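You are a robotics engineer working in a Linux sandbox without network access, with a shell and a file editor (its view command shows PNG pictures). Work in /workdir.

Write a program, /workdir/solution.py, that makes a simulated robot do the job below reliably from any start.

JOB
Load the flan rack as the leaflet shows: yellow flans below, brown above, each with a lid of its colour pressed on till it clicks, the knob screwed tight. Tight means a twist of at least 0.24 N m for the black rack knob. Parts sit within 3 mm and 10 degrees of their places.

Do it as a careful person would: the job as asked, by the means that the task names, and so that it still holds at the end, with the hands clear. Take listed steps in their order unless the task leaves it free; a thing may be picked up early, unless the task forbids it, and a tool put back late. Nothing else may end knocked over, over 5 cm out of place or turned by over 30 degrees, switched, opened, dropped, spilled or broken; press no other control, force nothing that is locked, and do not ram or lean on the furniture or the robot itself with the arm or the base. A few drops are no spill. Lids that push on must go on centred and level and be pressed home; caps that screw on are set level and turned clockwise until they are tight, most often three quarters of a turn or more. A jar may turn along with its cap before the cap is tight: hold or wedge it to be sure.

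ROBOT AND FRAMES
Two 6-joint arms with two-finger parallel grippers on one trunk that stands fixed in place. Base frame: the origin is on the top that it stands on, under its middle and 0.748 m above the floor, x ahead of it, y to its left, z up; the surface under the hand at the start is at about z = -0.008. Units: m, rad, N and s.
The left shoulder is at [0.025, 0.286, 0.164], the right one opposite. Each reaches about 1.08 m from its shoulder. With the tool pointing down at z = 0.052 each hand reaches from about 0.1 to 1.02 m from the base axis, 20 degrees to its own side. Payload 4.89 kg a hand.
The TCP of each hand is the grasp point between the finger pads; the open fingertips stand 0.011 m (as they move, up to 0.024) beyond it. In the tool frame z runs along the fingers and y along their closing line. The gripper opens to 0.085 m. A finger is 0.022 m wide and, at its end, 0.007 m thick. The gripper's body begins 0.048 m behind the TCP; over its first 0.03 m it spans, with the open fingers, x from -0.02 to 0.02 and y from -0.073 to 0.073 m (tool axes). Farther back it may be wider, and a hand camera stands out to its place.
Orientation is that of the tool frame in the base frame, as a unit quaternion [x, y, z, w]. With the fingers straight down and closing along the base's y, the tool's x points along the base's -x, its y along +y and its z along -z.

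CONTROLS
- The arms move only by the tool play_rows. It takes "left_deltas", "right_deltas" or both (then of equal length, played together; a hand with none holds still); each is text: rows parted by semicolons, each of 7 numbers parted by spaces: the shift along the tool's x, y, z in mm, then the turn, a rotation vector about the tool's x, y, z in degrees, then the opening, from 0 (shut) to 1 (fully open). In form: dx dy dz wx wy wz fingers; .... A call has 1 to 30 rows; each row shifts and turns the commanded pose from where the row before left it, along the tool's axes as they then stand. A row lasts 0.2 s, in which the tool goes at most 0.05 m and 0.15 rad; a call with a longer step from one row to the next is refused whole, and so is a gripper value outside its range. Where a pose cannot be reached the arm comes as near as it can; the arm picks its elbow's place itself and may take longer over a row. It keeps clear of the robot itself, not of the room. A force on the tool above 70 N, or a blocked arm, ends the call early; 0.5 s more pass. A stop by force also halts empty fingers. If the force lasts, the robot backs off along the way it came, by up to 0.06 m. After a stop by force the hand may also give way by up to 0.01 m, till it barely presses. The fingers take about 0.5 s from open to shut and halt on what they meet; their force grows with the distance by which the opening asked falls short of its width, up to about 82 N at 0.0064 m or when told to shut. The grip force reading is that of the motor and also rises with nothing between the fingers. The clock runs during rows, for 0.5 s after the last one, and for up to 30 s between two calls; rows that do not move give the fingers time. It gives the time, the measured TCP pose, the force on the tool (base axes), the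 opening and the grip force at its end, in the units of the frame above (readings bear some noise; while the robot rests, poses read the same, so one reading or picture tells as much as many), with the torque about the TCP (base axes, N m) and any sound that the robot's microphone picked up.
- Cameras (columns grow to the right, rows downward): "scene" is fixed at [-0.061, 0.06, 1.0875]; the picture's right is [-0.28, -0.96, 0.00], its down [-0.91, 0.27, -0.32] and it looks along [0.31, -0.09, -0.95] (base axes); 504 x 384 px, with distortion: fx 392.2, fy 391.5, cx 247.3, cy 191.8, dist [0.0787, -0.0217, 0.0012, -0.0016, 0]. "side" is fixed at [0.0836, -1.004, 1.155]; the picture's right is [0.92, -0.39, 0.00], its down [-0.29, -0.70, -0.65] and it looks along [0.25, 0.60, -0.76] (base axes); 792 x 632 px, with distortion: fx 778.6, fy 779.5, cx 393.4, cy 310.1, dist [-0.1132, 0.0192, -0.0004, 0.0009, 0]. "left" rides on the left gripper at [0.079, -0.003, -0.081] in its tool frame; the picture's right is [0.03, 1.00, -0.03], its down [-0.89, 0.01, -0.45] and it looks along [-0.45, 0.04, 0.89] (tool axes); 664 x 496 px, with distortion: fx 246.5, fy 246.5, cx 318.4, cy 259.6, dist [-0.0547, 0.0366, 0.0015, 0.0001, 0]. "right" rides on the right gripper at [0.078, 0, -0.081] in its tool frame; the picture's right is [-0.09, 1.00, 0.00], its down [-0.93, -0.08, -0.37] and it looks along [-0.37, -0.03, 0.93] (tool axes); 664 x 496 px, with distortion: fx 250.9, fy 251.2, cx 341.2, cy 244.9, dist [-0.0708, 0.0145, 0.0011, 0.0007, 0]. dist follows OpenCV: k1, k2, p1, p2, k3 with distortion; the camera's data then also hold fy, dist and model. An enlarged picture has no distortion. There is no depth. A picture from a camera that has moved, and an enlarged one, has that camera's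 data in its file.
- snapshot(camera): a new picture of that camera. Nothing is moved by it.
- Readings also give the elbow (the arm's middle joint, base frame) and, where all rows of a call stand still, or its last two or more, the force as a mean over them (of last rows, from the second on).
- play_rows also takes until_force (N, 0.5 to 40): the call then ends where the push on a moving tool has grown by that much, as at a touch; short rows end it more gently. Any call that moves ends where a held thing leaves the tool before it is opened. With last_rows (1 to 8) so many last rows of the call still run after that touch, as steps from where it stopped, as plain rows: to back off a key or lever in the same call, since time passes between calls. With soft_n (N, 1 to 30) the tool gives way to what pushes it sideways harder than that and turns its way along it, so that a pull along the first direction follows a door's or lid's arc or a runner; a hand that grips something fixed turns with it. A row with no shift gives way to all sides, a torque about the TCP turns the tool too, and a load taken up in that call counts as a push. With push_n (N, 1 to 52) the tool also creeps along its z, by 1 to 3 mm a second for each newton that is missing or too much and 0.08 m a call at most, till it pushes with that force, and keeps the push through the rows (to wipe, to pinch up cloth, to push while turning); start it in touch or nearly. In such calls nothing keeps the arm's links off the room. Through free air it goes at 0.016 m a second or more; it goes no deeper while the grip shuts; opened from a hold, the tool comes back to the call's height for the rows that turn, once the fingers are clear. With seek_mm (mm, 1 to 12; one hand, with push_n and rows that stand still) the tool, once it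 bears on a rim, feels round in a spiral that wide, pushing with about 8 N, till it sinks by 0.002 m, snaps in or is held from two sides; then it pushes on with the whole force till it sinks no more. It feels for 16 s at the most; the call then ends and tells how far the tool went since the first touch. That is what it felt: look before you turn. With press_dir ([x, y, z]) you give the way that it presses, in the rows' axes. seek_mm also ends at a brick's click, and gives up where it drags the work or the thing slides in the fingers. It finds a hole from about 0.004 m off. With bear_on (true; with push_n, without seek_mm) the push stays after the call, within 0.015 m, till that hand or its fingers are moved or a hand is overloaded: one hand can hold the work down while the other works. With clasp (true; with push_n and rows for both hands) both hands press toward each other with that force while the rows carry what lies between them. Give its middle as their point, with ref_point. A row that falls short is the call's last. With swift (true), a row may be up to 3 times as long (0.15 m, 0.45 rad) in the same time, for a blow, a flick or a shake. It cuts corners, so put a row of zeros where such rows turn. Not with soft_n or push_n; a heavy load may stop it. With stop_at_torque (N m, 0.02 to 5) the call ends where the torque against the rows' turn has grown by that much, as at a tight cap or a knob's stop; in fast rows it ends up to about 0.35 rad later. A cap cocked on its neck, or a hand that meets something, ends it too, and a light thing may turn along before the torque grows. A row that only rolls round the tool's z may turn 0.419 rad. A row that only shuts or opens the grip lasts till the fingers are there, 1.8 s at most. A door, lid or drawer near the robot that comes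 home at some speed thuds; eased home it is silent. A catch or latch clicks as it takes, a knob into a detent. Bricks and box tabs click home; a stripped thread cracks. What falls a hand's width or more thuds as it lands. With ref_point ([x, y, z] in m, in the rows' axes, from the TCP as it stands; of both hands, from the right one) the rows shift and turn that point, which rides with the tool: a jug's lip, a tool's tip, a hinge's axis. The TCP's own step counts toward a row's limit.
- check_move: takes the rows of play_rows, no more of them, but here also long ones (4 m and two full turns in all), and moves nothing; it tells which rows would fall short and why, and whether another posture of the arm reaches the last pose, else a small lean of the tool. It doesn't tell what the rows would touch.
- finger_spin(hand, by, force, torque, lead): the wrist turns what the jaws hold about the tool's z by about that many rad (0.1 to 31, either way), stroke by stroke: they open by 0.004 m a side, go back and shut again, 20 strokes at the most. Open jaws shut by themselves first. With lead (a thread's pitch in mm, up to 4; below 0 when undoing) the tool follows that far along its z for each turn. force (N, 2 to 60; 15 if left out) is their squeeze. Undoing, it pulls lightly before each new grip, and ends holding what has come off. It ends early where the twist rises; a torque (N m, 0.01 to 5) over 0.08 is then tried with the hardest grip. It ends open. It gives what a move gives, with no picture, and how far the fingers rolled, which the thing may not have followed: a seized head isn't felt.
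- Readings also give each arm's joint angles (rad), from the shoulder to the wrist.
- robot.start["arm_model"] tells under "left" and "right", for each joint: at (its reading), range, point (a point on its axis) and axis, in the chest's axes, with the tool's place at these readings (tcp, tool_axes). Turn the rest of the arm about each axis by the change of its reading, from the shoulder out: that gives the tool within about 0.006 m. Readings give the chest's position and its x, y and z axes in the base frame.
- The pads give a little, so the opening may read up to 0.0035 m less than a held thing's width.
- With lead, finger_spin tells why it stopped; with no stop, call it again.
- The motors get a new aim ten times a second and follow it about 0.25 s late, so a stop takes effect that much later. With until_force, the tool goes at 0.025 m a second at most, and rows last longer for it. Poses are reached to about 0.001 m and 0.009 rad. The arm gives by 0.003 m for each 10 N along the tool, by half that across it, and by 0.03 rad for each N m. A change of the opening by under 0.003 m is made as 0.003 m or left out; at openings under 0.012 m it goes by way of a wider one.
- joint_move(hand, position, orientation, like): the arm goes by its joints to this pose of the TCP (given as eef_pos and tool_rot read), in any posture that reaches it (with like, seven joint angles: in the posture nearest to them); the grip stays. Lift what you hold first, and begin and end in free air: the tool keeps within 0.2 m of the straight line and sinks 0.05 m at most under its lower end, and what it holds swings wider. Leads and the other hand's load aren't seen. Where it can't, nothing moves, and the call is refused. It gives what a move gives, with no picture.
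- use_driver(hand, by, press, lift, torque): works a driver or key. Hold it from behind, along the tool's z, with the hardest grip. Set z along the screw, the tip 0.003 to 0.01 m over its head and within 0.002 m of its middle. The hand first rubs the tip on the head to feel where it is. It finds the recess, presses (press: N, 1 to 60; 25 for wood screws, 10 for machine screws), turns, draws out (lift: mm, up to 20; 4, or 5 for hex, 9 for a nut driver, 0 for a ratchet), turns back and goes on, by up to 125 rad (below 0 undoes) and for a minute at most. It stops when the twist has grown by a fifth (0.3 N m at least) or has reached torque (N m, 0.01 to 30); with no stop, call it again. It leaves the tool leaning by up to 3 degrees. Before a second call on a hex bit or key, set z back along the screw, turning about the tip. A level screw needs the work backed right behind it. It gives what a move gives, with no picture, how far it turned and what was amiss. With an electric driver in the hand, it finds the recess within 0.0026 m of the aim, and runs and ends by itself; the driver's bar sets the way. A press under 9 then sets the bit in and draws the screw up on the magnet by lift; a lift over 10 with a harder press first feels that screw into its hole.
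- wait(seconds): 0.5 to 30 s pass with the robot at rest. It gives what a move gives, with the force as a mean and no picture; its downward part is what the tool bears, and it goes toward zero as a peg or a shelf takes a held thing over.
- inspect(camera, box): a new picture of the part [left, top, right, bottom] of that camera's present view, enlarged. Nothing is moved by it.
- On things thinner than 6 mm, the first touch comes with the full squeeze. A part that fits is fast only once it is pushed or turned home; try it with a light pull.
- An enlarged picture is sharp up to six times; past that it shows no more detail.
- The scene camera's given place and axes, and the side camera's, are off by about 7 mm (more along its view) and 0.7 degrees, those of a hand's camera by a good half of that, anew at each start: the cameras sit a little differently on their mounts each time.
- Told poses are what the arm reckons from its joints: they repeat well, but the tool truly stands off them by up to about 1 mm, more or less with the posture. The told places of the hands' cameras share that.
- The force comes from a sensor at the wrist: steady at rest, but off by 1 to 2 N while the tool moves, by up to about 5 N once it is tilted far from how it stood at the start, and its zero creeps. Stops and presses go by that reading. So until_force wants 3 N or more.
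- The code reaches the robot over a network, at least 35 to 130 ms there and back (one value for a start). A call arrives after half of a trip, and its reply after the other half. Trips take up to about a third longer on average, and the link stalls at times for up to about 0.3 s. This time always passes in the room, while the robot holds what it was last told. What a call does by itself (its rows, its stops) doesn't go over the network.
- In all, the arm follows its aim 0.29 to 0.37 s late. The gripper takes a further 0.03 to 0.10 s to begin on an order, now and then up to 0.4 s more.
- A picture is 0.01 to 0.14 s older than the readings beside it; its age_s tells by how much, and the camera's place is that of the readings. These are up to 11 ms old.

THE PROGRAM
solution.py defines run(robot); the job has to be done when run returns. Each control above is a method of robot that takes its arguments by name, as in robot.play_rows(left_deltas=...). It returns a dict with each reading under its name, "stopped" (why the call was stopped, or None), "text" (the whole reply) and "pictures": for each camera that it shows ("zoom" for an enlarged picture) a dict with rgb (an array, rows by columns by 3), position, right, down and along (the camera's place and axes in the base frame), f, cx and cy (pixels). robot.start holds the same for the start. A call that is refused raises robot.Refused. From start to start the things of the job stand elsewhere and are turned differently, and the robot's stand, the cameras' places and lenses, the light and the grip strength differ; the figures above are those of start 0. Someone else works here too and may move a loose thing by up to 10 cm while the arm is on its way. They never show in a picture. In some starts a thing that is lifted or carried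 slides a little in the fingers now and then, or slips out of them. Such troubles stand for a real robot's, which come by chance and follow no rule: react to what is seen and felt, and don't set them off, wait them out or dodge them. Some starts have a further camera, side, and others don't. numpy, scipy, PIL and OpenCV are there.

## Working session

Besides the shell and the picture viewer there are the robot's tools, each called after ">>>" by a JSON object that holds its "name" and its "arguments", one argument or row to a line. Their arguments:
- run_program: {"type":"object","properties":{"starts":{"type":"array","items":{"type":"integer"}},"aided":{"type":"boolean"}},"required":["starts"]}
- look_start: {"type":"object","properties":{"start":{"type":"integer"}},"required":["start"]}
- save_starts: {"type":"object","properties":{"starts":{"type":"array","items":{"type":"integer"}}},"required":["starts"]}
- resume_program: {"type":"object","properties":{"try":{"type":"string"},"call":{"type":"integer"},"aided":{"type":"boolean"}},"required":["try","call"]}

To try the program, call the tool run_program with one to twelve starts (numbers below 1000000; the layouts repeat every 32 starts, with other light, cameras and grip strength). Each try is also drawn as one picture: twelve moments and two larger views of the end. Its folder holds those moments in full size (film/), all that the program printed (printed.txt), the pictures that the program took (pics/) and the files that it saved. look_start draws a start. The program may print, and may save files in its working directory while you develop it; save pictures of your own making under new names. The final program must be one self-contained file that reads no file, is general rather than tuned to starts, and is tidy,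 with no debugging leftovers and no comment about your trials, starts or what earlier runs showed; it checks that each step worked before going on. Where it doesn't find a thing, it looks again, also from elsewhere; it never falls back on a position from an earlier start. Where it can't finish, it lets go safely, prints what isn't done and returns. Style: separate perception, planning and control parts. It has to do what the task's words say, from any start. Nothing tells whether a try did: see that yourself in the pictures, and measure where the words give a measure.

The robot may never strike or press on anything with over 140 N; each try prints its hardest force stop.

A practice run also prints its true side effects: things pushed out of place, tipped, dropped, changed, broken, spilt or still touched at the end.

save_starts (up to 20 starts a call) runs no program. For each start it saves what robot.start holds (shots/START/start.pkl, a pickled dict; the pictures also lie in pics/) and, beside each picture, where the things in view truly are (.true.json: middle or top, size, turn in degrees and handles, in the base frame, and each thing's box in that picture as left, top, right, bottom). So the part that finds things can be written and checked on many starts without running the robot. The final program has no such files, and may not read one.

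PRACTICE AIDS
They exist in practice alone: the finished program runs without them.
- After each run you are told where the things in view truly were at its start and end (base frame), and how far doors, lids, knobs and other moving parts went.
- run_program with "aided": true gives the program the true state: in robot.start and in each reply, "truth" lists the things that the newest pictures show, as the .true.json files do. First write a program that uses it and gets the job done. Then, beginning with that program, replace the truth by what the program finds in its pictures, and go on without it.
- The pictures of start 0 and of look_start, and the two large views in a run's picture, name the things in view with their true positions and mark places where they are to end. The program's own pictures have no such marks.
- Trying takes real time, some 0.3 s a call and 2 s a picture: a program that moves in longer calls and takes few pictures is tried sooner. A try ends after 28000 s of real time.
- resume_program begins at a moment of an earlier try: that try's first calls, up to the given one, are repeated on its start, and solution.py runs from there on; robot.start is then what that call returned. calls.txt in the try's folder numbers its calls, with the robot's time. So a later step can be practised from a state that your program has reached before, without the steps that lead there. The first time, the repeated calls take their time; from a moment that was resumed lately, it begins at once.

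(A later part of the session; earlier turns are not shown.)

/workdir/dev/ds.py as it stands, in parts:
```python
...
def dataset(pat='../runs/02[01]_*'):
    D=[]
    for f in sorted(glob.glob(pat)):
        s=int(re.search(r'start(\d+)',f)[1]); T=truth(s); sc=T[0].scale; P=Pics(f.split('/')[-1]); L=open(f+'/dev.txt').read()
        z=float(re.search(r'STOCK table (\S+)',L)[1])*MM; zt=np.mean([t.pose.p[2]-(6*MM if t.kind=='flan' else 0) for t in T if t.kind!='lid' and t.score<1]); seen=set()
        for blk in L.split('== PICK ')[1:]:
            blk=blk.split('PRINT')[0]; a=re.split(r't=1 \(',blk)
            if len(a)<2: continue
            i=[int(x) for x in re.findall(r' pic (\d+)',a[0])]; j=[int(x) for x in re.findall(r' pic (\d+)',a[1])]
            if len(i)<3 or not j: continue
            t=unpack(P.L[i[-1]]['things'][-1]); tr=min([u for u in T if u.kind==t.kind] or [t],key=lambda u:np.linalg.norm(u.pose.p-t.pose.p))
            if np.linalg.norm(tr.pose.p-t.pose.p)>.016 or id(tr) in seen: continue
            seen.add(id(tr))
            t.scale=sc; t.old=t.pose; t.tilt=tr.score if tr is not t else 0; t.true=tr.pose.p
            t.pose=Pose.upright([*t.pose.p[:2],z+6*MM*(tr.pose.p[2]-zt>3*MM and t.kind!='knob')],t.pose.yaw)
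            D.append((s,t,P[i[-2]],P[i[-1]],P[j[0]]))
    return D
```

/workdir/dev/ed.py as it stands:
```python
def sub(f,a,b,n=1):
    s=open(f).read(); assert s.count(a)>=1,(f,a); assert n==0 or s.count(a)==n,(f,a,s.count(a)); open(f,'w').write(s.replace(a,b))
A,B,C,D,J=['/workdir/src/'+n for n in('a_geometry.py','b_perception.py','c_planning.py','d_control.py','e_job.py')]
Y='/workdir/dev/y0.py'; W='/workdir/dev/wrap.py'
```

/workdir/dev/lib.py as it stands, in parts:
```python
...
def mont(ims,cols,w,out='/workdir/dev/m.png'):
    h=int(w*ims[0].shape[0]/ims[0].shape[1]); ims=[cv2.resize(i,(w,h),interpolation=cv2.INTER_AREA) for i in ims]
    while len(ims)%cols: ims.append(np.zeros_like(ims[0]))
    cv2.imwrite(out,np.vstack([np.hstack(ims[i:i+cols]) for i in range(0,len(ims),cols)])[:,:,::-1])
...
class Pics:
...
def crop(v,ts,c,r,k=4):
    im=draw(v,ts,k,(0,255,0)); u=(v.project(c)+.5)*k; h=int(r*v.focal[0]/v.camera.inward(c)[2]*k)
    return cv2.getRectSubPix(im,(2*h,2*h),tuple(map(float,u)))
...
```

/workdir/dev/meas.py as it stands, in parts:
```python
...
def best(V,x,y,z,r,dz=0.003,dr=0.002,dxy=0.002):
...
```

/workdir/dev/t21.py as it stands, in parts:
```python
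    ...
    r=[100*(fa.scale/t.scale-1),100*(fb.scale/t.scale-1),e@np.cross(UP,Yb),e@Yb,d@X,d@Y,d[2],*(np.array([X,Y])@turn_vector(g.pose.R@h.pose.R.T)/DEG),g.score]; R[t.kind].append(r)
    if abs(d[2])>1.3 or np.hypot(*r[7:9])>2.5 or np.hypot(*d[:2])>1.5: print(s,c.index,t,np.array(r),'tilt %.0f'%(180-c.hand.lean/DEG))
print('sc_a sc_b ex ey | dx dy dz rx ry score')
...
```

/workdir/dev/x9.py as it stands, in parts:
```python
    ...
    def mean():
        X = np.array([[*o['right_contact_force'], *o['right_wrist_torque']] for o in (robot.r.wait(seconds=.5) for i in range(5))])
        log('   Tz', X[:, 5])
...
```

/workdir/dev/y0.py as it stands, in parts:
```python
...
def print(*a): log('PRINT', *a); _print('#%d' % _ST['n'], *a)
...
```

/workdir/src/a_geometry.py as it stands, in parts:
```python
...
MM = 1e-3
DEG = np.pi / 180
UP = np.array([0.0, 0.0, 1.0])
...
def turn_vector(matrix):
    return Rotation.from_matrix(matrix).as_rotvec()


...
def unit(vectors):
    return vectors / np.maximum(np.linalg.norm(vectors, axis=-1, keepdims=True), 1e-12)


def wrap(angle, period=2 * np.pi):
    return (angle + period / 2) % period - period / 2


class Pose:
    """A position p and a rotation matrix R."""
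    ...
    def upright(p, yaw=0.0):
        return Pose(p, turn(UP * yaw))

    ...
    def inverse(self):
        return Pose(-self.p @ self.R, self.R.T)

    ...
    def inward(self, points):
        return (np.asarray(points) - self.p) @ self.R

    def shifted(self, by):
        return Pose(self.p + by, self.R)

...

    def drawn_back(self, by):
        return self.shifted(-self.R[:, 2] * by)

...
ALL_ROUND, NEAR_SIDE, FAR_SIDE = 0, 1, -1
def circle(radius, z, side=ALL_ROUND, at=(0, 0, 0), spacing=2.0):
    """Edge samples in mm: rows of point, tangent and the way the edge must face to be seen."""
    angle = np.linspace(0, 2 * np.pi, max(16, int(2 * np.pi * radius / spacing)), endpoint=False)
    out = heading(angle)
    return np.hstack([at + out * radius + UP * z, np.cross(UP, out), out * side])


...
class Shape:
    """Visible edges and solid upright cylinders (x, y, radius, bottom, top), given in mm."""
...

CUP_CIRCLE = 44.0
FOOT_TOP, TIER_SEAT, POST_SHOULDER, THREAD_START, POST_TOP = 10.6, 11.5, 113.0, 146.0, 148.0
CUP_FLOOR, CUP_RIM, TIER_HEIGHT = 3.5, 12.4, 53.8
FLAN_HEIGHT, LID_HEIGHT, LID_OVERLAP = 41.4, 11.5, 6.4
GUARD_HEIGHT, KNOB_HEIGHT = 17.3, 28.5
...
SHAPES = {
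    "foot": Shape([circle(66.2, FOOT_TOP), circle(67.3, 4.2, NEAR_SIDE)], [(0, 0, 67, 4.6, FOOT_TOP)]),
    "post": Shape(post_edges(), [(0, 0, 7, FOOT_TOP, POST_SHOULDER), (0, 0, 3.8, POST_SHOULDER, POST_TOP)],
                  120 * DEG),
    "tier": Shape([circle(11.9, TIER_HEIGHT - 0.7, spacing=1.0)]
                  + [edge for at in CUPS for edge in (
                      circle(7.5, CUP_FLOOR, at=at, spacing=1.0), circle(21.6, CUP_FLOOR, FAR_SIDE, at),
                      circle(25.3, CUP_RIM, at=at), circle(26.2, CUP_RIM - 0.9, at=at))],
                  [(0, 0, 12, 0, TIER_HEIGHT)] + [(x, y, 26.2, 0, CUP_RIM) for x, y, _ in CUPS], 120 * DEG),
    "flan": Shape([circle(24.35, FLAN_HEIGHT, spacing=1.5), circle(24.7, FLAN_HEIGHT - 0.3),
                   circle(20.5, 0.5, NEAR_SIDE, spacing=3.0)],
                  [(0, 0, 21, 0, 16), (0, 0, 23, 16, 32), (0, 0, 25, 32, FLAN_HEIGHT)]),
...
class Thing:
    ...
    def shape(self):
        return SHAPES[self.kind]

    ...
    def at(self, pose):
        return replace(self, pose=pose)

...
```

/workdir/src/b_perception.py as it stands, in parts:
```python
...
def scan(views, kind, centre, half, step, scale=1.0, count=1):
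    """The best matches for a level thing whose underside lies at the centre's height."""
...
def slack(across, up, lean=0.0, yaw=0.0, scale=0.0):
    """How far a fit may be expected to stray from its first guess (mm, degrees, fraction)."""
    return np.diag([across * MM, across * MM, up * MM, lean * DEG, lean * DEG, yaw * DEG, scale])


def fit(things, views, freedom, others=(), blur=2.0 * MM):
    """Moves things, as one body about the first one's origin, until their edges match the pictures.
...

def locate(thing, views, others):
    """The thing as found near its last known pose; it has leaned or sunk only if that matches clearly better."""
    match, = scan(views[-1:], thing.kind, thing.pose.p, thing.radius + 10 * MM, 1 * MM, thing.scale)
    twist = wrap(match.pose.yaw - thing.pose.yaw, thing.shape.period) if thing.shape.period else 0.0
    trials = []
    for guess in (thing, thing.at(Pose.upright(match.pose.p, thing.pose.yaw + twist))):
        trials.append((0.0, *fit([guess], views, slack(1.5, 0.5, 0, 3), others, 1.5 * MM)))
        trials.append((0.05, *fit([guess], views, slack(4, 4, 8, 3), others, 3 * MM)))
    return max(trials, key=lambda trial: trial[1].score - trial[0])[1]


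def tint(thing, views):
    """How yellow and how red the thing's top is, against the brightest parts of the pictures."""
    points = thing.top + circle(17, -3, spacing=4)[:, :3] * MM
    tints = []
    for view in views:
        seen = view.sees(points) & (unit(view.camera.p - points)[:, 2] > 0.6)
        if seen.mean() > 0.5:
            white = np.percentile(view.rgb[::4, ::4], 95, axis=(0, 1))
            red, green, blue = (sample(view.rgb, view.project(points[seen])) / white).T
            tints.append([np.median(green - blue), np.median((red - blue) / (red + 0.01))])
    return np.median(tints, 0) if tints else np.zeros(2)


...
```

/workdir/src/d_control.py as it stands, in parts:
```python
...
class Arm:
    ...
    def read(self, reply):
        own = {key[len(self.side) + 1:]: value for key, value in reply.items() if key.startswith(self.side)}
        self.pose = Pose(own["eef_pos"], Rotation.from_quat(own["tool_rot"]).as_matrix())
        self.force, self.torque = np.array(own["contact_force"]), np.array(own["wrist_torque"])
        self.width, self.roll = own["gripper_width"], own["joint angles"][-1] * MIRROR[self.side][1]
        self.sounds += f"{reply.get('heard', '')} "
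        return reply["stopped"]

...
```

View /workdir/dev/m.png

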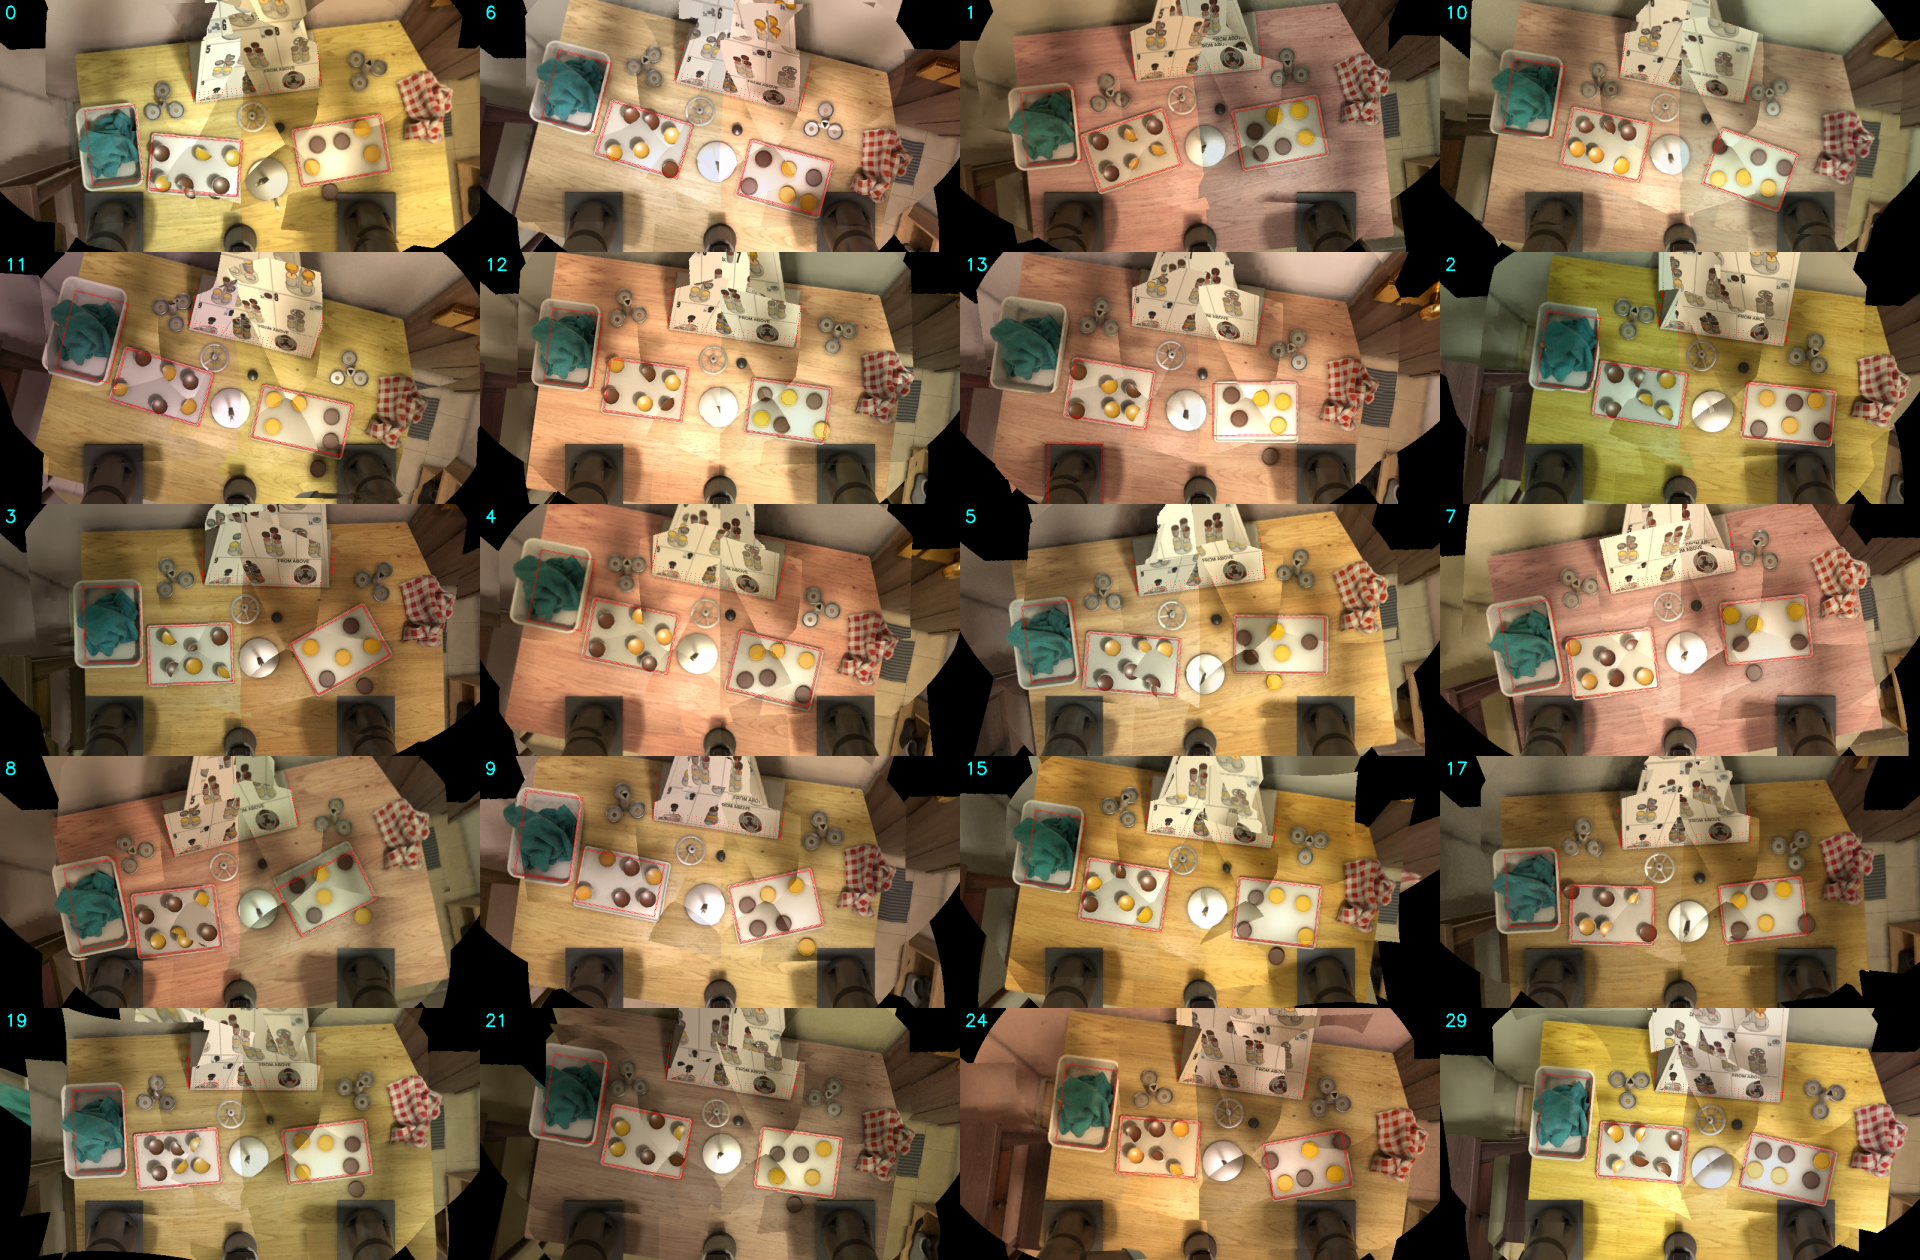

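```bash
cd /workdir && cp -r src dev/src_021 && cd dev && cat > e1.py <<'E'
from ed import *
import re
# ---- geometry
sub(A,'CUP_CIRCLE = 44.0','CUP_CIRCLE = 44.4')
sub(A,'10.6, 11.5, 113.0, 146.0, 148.0','11.3, 11.55, 113.7, 145.0, 148.6')
sub(A,'CUP_FLOOR, CUP_RIM, TIER_HEIGHT = 3.5, 12.4, 53.8','CUP_FLOOR, CUP_RIM, TIER_HEIGHT = 3.9, 12.6, 54.0')
sub(A,'41.4, 11.5, 6.4','41.4, 11.5, 7.5')
sub(A,'circle(67.3, 4.2, NEAR_SIDE)], [(0, 0, 67, 4.6, FOOT_TOP)]','circle(67.3, 4.9, NEAR_SIDE)], [(0, 0, 67, 5.3, FOOT_TOP)]')
sub(A,'circle(11.9, TIER_HEIGHT - 0.7','circle(12.0, TIER_HEIGHT - 0.4')
sub(A,'circle(7.5, CUP_FLOOR, at=at, spacing=1.0), circle(21.6, CUP_FLOOR','circle(7.6, CUP_FLOOR, at=at, spacing=1.0), circle(21.8, CUP_FLOOR')
sub(A,'circle(25.3, CUP_RIM, at=at), circle(26.2, CUP_RIM - 0.9','circle(25.55, CUP_RIM, at=at), circle(26.45, CUP_RIM - 0.9')
sub(A,'(x, y, 26.2, 0, CUP_RIM)','(x, y, 26.4, 0, CUP_RIM)')
sub(A,'''                   circle(20.5, 0.5, NEAR_SIDE, spacing=3.0)],''','''                   circle(23.65, FLAN_HEIGHT - 3.5, FAR_SIDE), circle(20.5, 0.5, NEAR_SIDE, spacing=3.0)],''')
sub(A,'''    def drawn_back(self, by):''','''    def levelled(self, height):
        return Pose.upright([*self.p[:2], height], self.yaw)

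    def drawn_back(self, by):''')
s=open(B).read()
a=s.index('def locate('); b=s.index('def tint(')
s=s[:a]+'''def best(things):
    return max(things, key=lambda thing: thing.score)


def locate(thing, levels, views, others):
    """The thing as found near its last known pose: flat at one of the levels, unless it clearly leans."""
    guesses = []
    for level in levels:
        guess = thing.at(thing.pose.levelled(level))
        match, = scan(views, thing.kind, guess.pose.p, thing.radius + 10 * MM, 1 * MM, thing.scale)
        twist = wrap(match.pose.yaw - guess.pose.yaw, thing.shape.period) if thing.shape.period else 0.0
        guesses += [guess, thing.at(Pose.upright(match.pose.p, guess.pose.yaw + twist))]
    flat = best(fit([guess], views, slack(1.5, 1, 0, 3), others, 1.5 * MM)[0] for guess in guesses)
    leaning = best(fit([guess], views, slack(4, 4, 8, 3), others, 3 * MM)[0] for guess in (thing, flat))
    if leaning.pose.lean > 3.5 * DEG and leaning.score > flat.score + 0.05:
        return leaning
    rise = min(levels - flat.pose.p[2], key=abs)
    sight = np.mean([unit(view.camera.p - flat.top) for view in views], 0)
    flat = flat.at(flat.pose.shifted(sight / sight[2] * rise))
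    return fit([flat], views, slack(1.5, 0, 0, 3, 0.01), others, 1 * MM)[0]


def locate_held(thing, view, others):
    """The thing in the hand; it has slid in the fingers only if that matches clearly better."""
    still, = fit([thing], [view], slack(0.8, 0.1, 0.5, 1), others, 1 * MM)
    guesses = [thing.at(thing.pose.shifted(view.hand.R[:, 2] * slide * MM)) for slide in (0, -4, 4, 8)]
    slid = best(fit([guess], [view], slack(3, 3, 5, 3), others, 2.5 * MM)[0] for guess in guesses)
    return slid if slid.score > still.score + 0.05 else still


'''+s[b:]
open(B,'w').write(s)
E
python e1.py && cat > t27.py <<'E'
from ds import *
import collections
R=collections.defaultdict(list)
for s,t,a,b,c in dataset():
    z=float(re.search(r'STOCK table (\S+)',open(glob.glob(f'../runs/02[01]_start{s}/dev.txt')[0]).read())[1])*MM
    lv=z+np.array([0,6,11.8])*MM; g=t.at(t.pose.shifted(np.random.randn(3)*1.5*MM))
    fa=locate(g,lv,[a],[]); fb=locate(replace(fa,scale=t.scale),lv,[b],[]); fc=locate(replace(fb,scale=t.scale),lv,[a,b],[])
    dz=[(f.pose.p[2]-t.pose.p[2])/MM for f in(fa,fb,fc)]
    if max(np.abs(dz))>.1 or t.tilt>1: print('LEVEL',s,a.index,t,t.tilt,np.array(dz),np.array([f.pose.lean/DEG for f in(fa,fb,fc)]),np.array([f.score for f in(fa,fb,fc)]))
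    h=fc.at(c.hand@b.hand.inverse()@fc.pose); g=locate_held(h,c,[])
    d=(g.top-h.top)/MM; Y=c.hand.R[:,1]; X=np.cross(UP,Y)
    r=[100*(fa.scale/t.scale-1),100*(fb.scale/t.scale-1),d@X,d@Y,d[2],*(np.array([X,Y])@turn_vector(g.pose.R@h.pose.R.T)/DEG),g.score,c.hand.inward(g.top)[1]/MM]; R[t.kind].append(r)
    if abs(d[2])>.7 or np.hypot(*r[5:7])>2 or abs(r[2])>1: print(s,c.index,t,np.array(r),'tilt %.0f'%(180-c.hand.lean/DEG))
print('sc_a sc_b | dx dy dz rx ry score y')
for k in R: print(k,len(R[k]),np.median(R[k],0),'\n     ',1.48*np.median(np.abs(R[k]-np.median(R[k],0)),0))
E
export OMP_NUM_THREADS=1 OPENBLAS_NUM_THREADS=1; time python t27.py
```

```text
LEVEL 0 39 yellow flan 0 [-6.  0.  0.] [0. 0. 0.] [0.65 0.77 0.69]
0 41 yellow flan [ 2.02 -0.31 -0.21  0.22 -1.01 -0.17  0.38  0.8  -0.05] tilt 0
LEVEL 6 69 brown flan 11 [ 7.24 10.11 10.03] [ 8.82 11.15 11.21] [0.71 0.77 0.71]
1 18 tier [ 0.1   0.22 -1.22  1.23 -1.67  0.24  0.81  0.63  0.7 ] tilt 40
1 48 yellow lid [ 0.44  0.36  0.02  0.63 -3.13 -0.03 -0.95  0.74  0.31] tilt 0
LEVEL 10 21 yellow flan 0 [-6.  0.  0.] [0. 0. 0.] [0.73 0.76 0.71]
LEVEL 10 26 yellow flan 0 [-6.  0.  0.] [0. 0. 0.] [0.73 0.75 0.68]
10 33 yellow flan [-0.17  0.06 -1.11 -0.   -1.28  0.05  0.64  0.81 -0.2 ] tilt 0
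11 28 yellow flan [-0.35 -0.51  0.    0.93  2.92  0.38  0.24  0.74  0.47] tilt 0
11 65 brown flan [-0.54 -0.64 -0.69 -0.24  3.18  0.16  0.74  0.78  0.35] tilt 0
12 33 yellow flan [-0.04  0.03 -0.39 -0.25 -1.22  0.03  0.68  0.82 -0.04] tilt 0
LEVEL 12 38 yellow lid 9 [3.99 4.5  4.47] [8.43 9.73 9.11] [0.84 0.82 0.81]
12 65 brown flan [-0.05  0.2  -1.01 -0.32 -2.14 -0.04  0.41  0.84 -0.2 ] tilt 0
12 70 brown flan [-0.09  0.07  0.41 -0.76 -1.11  0.06  0.27  0.86 -0.16] tilt 0
13 18 tier [-0.28 -0.23 -1.86 -1.03 -2.72  0.2   1.34  0.68 -0.5 ] tilt 40
13 23 yellow flan [-0.32 -0.04 -1.04  0.62 -0.6   0.27  1.47  0.71  0.48] tilt 0
13 28 yellow flan [-0.31  0.04 -0.22 -0.23 -0.88 -0.27  0.4   0.82 -0.2 ] tilt 1
LEVEL 13 230 brown flan 0 [-6.  0.  0.] [0. 0. 0.] [0.66 0.66 0.63]
2 34 yellow flan [-0.31 -0.09 -0.4   0.08 -1.1  -0.05 -0.    0.77  0.14] tilt 0
2 54 tier [-0.07  0.02 -0.57  0.48 -1.35 -0.1   0.85  0.7  -0.13] tilt 0
2 59 brown flan [-0.31 -0.2  -0.15  0.09 -0.89 -0.37  0.33  0.81 -0.08] tilt 0
2 64 brown flan [-0.52 -0.2   0.3  -0.84 -1.8   0.1  -0.12  0.85 -0.4 ] tilt 0
3 34 yellow flan [ 0.1  -0.07 -0.04 -0.37 -0.81 -0.24  0.3   0.79 -0.3 ] tilt 1
4 38 yellow flan [-0.43 -0.36 -0.63 -0.13 -0.71  0.05  0.82  0.8   0.02] tilt 0
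5 23 yellow flan [-0.02 -0.14 -0.18  0.13 -0.71  0.2   0.21  0.82 -0.01] tilt 0
5 28 yellow flan [-0.02  0.14 -0.23  0.13 -1.85 -0.42  0.6   0.75  0.32] tilt 0
5 33 yellow flan [-0.26  0.25 -0.06 -0.19 -1.   -0.21  0.15  0.69  0.04] tilt 1
7 35 yellow flan [ 0.15  0.06  1.31  0.91 -2.62 -0.29  0.27  0.82  0.32] tilt 0
7 60 brown flan [-0.02  0.1   0.26  0.26 -0.85  0.19 -0.08  0.8   0.44] tilt 1
LEVEL 8 21 yellow flan 0 [-6.  0.  0.] [0. 0. 0.] [0.65 0.71 0.64]
LEVEL 8 26 yellow flan 0 [-6.  0.  0.] [0. 0. 0.] [0.63 0.74 0.68]
LEVEL 8 31 yellow flan 0 [-6.  0.  0.] [0. 0. 0.] [0.7  0.79 0.73]
8 33 yellow flan [ 1.77 -0.68 -1.64 -1.03 -1.86 -0.11 -0.07  0.79 -0.2 ] tilt 0
9 23 yellow flan [ 0.14  0.95  0.23 -0.18 -1.4   0.22  0.14  0.59  0.14] tilt 40
sc_a sc_b | dx dy dz rx ry score y
tier 23 [-0.11  0.02 -0.06  0.02 -0.01  0.03  0.13  0.68 -0.  ] 
      [0.31 0.45 0.34 0.81 0.03 0.1  0.26 0.06 0.46]
flan 66 [-0.12 -0.01  0.01  0.01 -0.04  0.02  0.23  0.79  0.04] 
      [0.29 0.27 0.39 0.43 0.06 0.12 0.13 0.04 0.35]
lid 57 [ 0.18  0.08  0.27  0.01 -0.01 -0.   -0.03  0.78 -0.1 ] 
      [0.38 0.46 0.32 0.5  0.02 0.03 0.18 0.06 0.32]
guard 5 [ 0.31  0.28 -0.02  0.1  -0.04  0.01  0.17  0.73  0.13] 
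      [0.09 0.26 0.32 0.9  0.06 0.19 0.05 0.04 0.17]
knob 5 [ 0.33  0.47  0.2  -0.25 -0.    0.02 -0.    0.85  0.02] 
      [0.25 0.39 0.38 0.3  0.01 0.06 0.02 0.03 0.34]
real	8m56.773s
user	8m53.864s
sys	0m2.143s
```

```bash
cd /workdir/dev && cat > t28.py <<'E'
from ds import *
D=[d for d in dataset() if d[1].tilt<1 and d[1].kind=='flan' and (d[0],d[4].index) not in((11,28),(11,65))]
old=SHAPES['flan']; H=41.4
V={'a':[circle(23.95,H-.1,spacing=1.5),circle(24.7,H-.3),circle(23.65,H-3.5,FAR_SIDE),circle(20.5,.5,NEAR_SIDE,spacing=3)],
'b':[circle(24.05,H,spacing=1.),circle(24.7,H-.3,FAR_SIDE),circle(23.65,H-3.5,FAR_SIDE,spacing=1),circle(20.6,.5,NEAR_SIDE,spacing=1)],
'c':[circle(24.2,H,spacing=1.),circle(24.7,H-.3,FAR_SIDE),circle(23.9,H-3.9,FAR_SIDE,spacing=1),circle(20.7,.5,NEAR_SIDE,spacing=1)],
'd':[circle(24.15,H,spacing=1.),circle(23.9,H-3.9,FAR_SIDE,spacing=1),circle(20.7,.5,NEAR_SIDE,spacing=1)],
}
for k in sys.argv[1]:
    SHAPES['flan']=Shape(V[k],old.solids/MM); R=[]
    for s,t,a,b,c in D:
        r=[]
        for v in (a,b):
            sight=unit(v.camera.p-t.top); sight/=sight[2]
            f=best(fit([t.at(t.pose.shifted(sight*d*MM))],[v],slack(1.5,1,0,3),blur=1.5*MM)[0] for d in(-6,0,6)); r.append((f.pose.p[2]-t.pose.p[2])/MM)
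        fc,=fit([t],[b],slack(1.5,0,0,3,.01),blur=1*MM)
        h=fc.at(c.hand@b.hand.inverse()@fc.pose); g=locate_held(h,c,[])
        R.append([*r,100*(fc.scale/t.scale-1),(g.top-h.top)[2]/MM,fc.score,g.score])
    print(k,'za zb scale dz score score\n',np.percentile(R,[0,5,50,95,100],axis=0),flush=True)
E
export OMP_NUM_THREADS=1 OPENBLAS_NUM_THREADS=1; time (python t28.py ab > t28a.txt & python t28.py cd > t28b.txt; wait); cat t28a.txt t28b.txt
```

```text
a za zb scale dz score score
 [[-0.07 -0.64 -0.52 -2.8   0.64  0.58]
 [ 0.4  -0.1  -0.08 -1.9   0.66  0.63]
 [ 1.02  0.52  0.41 -0.03  0.7   0.68]
 [ 1.56  1.06  0.88  0.01  0.75  0.75]
 [ 1.73  1.7   1.16  0.03  0.8   0.77]]
b za zb scale dz score score
 [[-0.26 -0.86 -0.68 -2.97  0.69  0.58]
 [ 0.31 -0.33 -0.15 -1.93  0.71  0.73]
 [ 0.93  0.45  0.37 -0.68  0.76  0.8 ]
 [ 1.52  0.94  0.77  0.01  0.79  0.84]
 [ 1.64  1.67  1.13  1.    0.8   0.85]]bash:  5154 Killed                     python t28.py cd > t28b.txt

real	0m50.971s
user	0m32.336s
sys	0m13.750s
```

```bash
cd /workdir/dev && export OMP_NUM_THREADS=1 OPENBLAS_NUM_THREADS=1; free -g | head -2; python t28.py cd; cat > t29.py <<'E'
from lib import *
ims=[]
for s,i in ((12,65),(7,35),(2,64),(5,28)):
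    P=Pics(f'021_start{s}'); b,c=P[i-1],P[i]; t=b.things[-1]; h=t.at(c.hand@b.hand.inverse()@t.pose)
    ims+=[crop(b,[],t.top-UP*.008,.036),crop(c,[],h.top-UP*.008,.036)]
mont(ims,4,400)
E
python t29.py
```

```text
               total        used        free      shared  buff/cache   available
Mem:               3           0           3           0           0           3
c za zb scale dz score score
 [[-1.83 -1.61 -0.88 -2.92  0.72  0.59]
 [-0.8  -0.78 -0.32 -1.84  0.73  0.74]
 [ 0.36  0.21  0.17 -0.64  0.79  0.84]
 [ 0.86  0.68  0.59  0.01  0.82  0.88]
 [ 1.    1.08  0.72  0.98  0.83  0.9 ]]
d za zb scale dz score score
 [[-1.53 -1.1  -0.82 -2.94  0.72  0.68]
 [-0.17 -0.7  -0.27 -1.72  0.75  0.74]
 [ 0.53  0.29  0.24 -0.59  0.8   0.84]
 [ 1.11  0.78  0.64  0.01  0.83  0.89]
 [ 1.24  1.2   0.81  3.39  0.84  0.91]]
```

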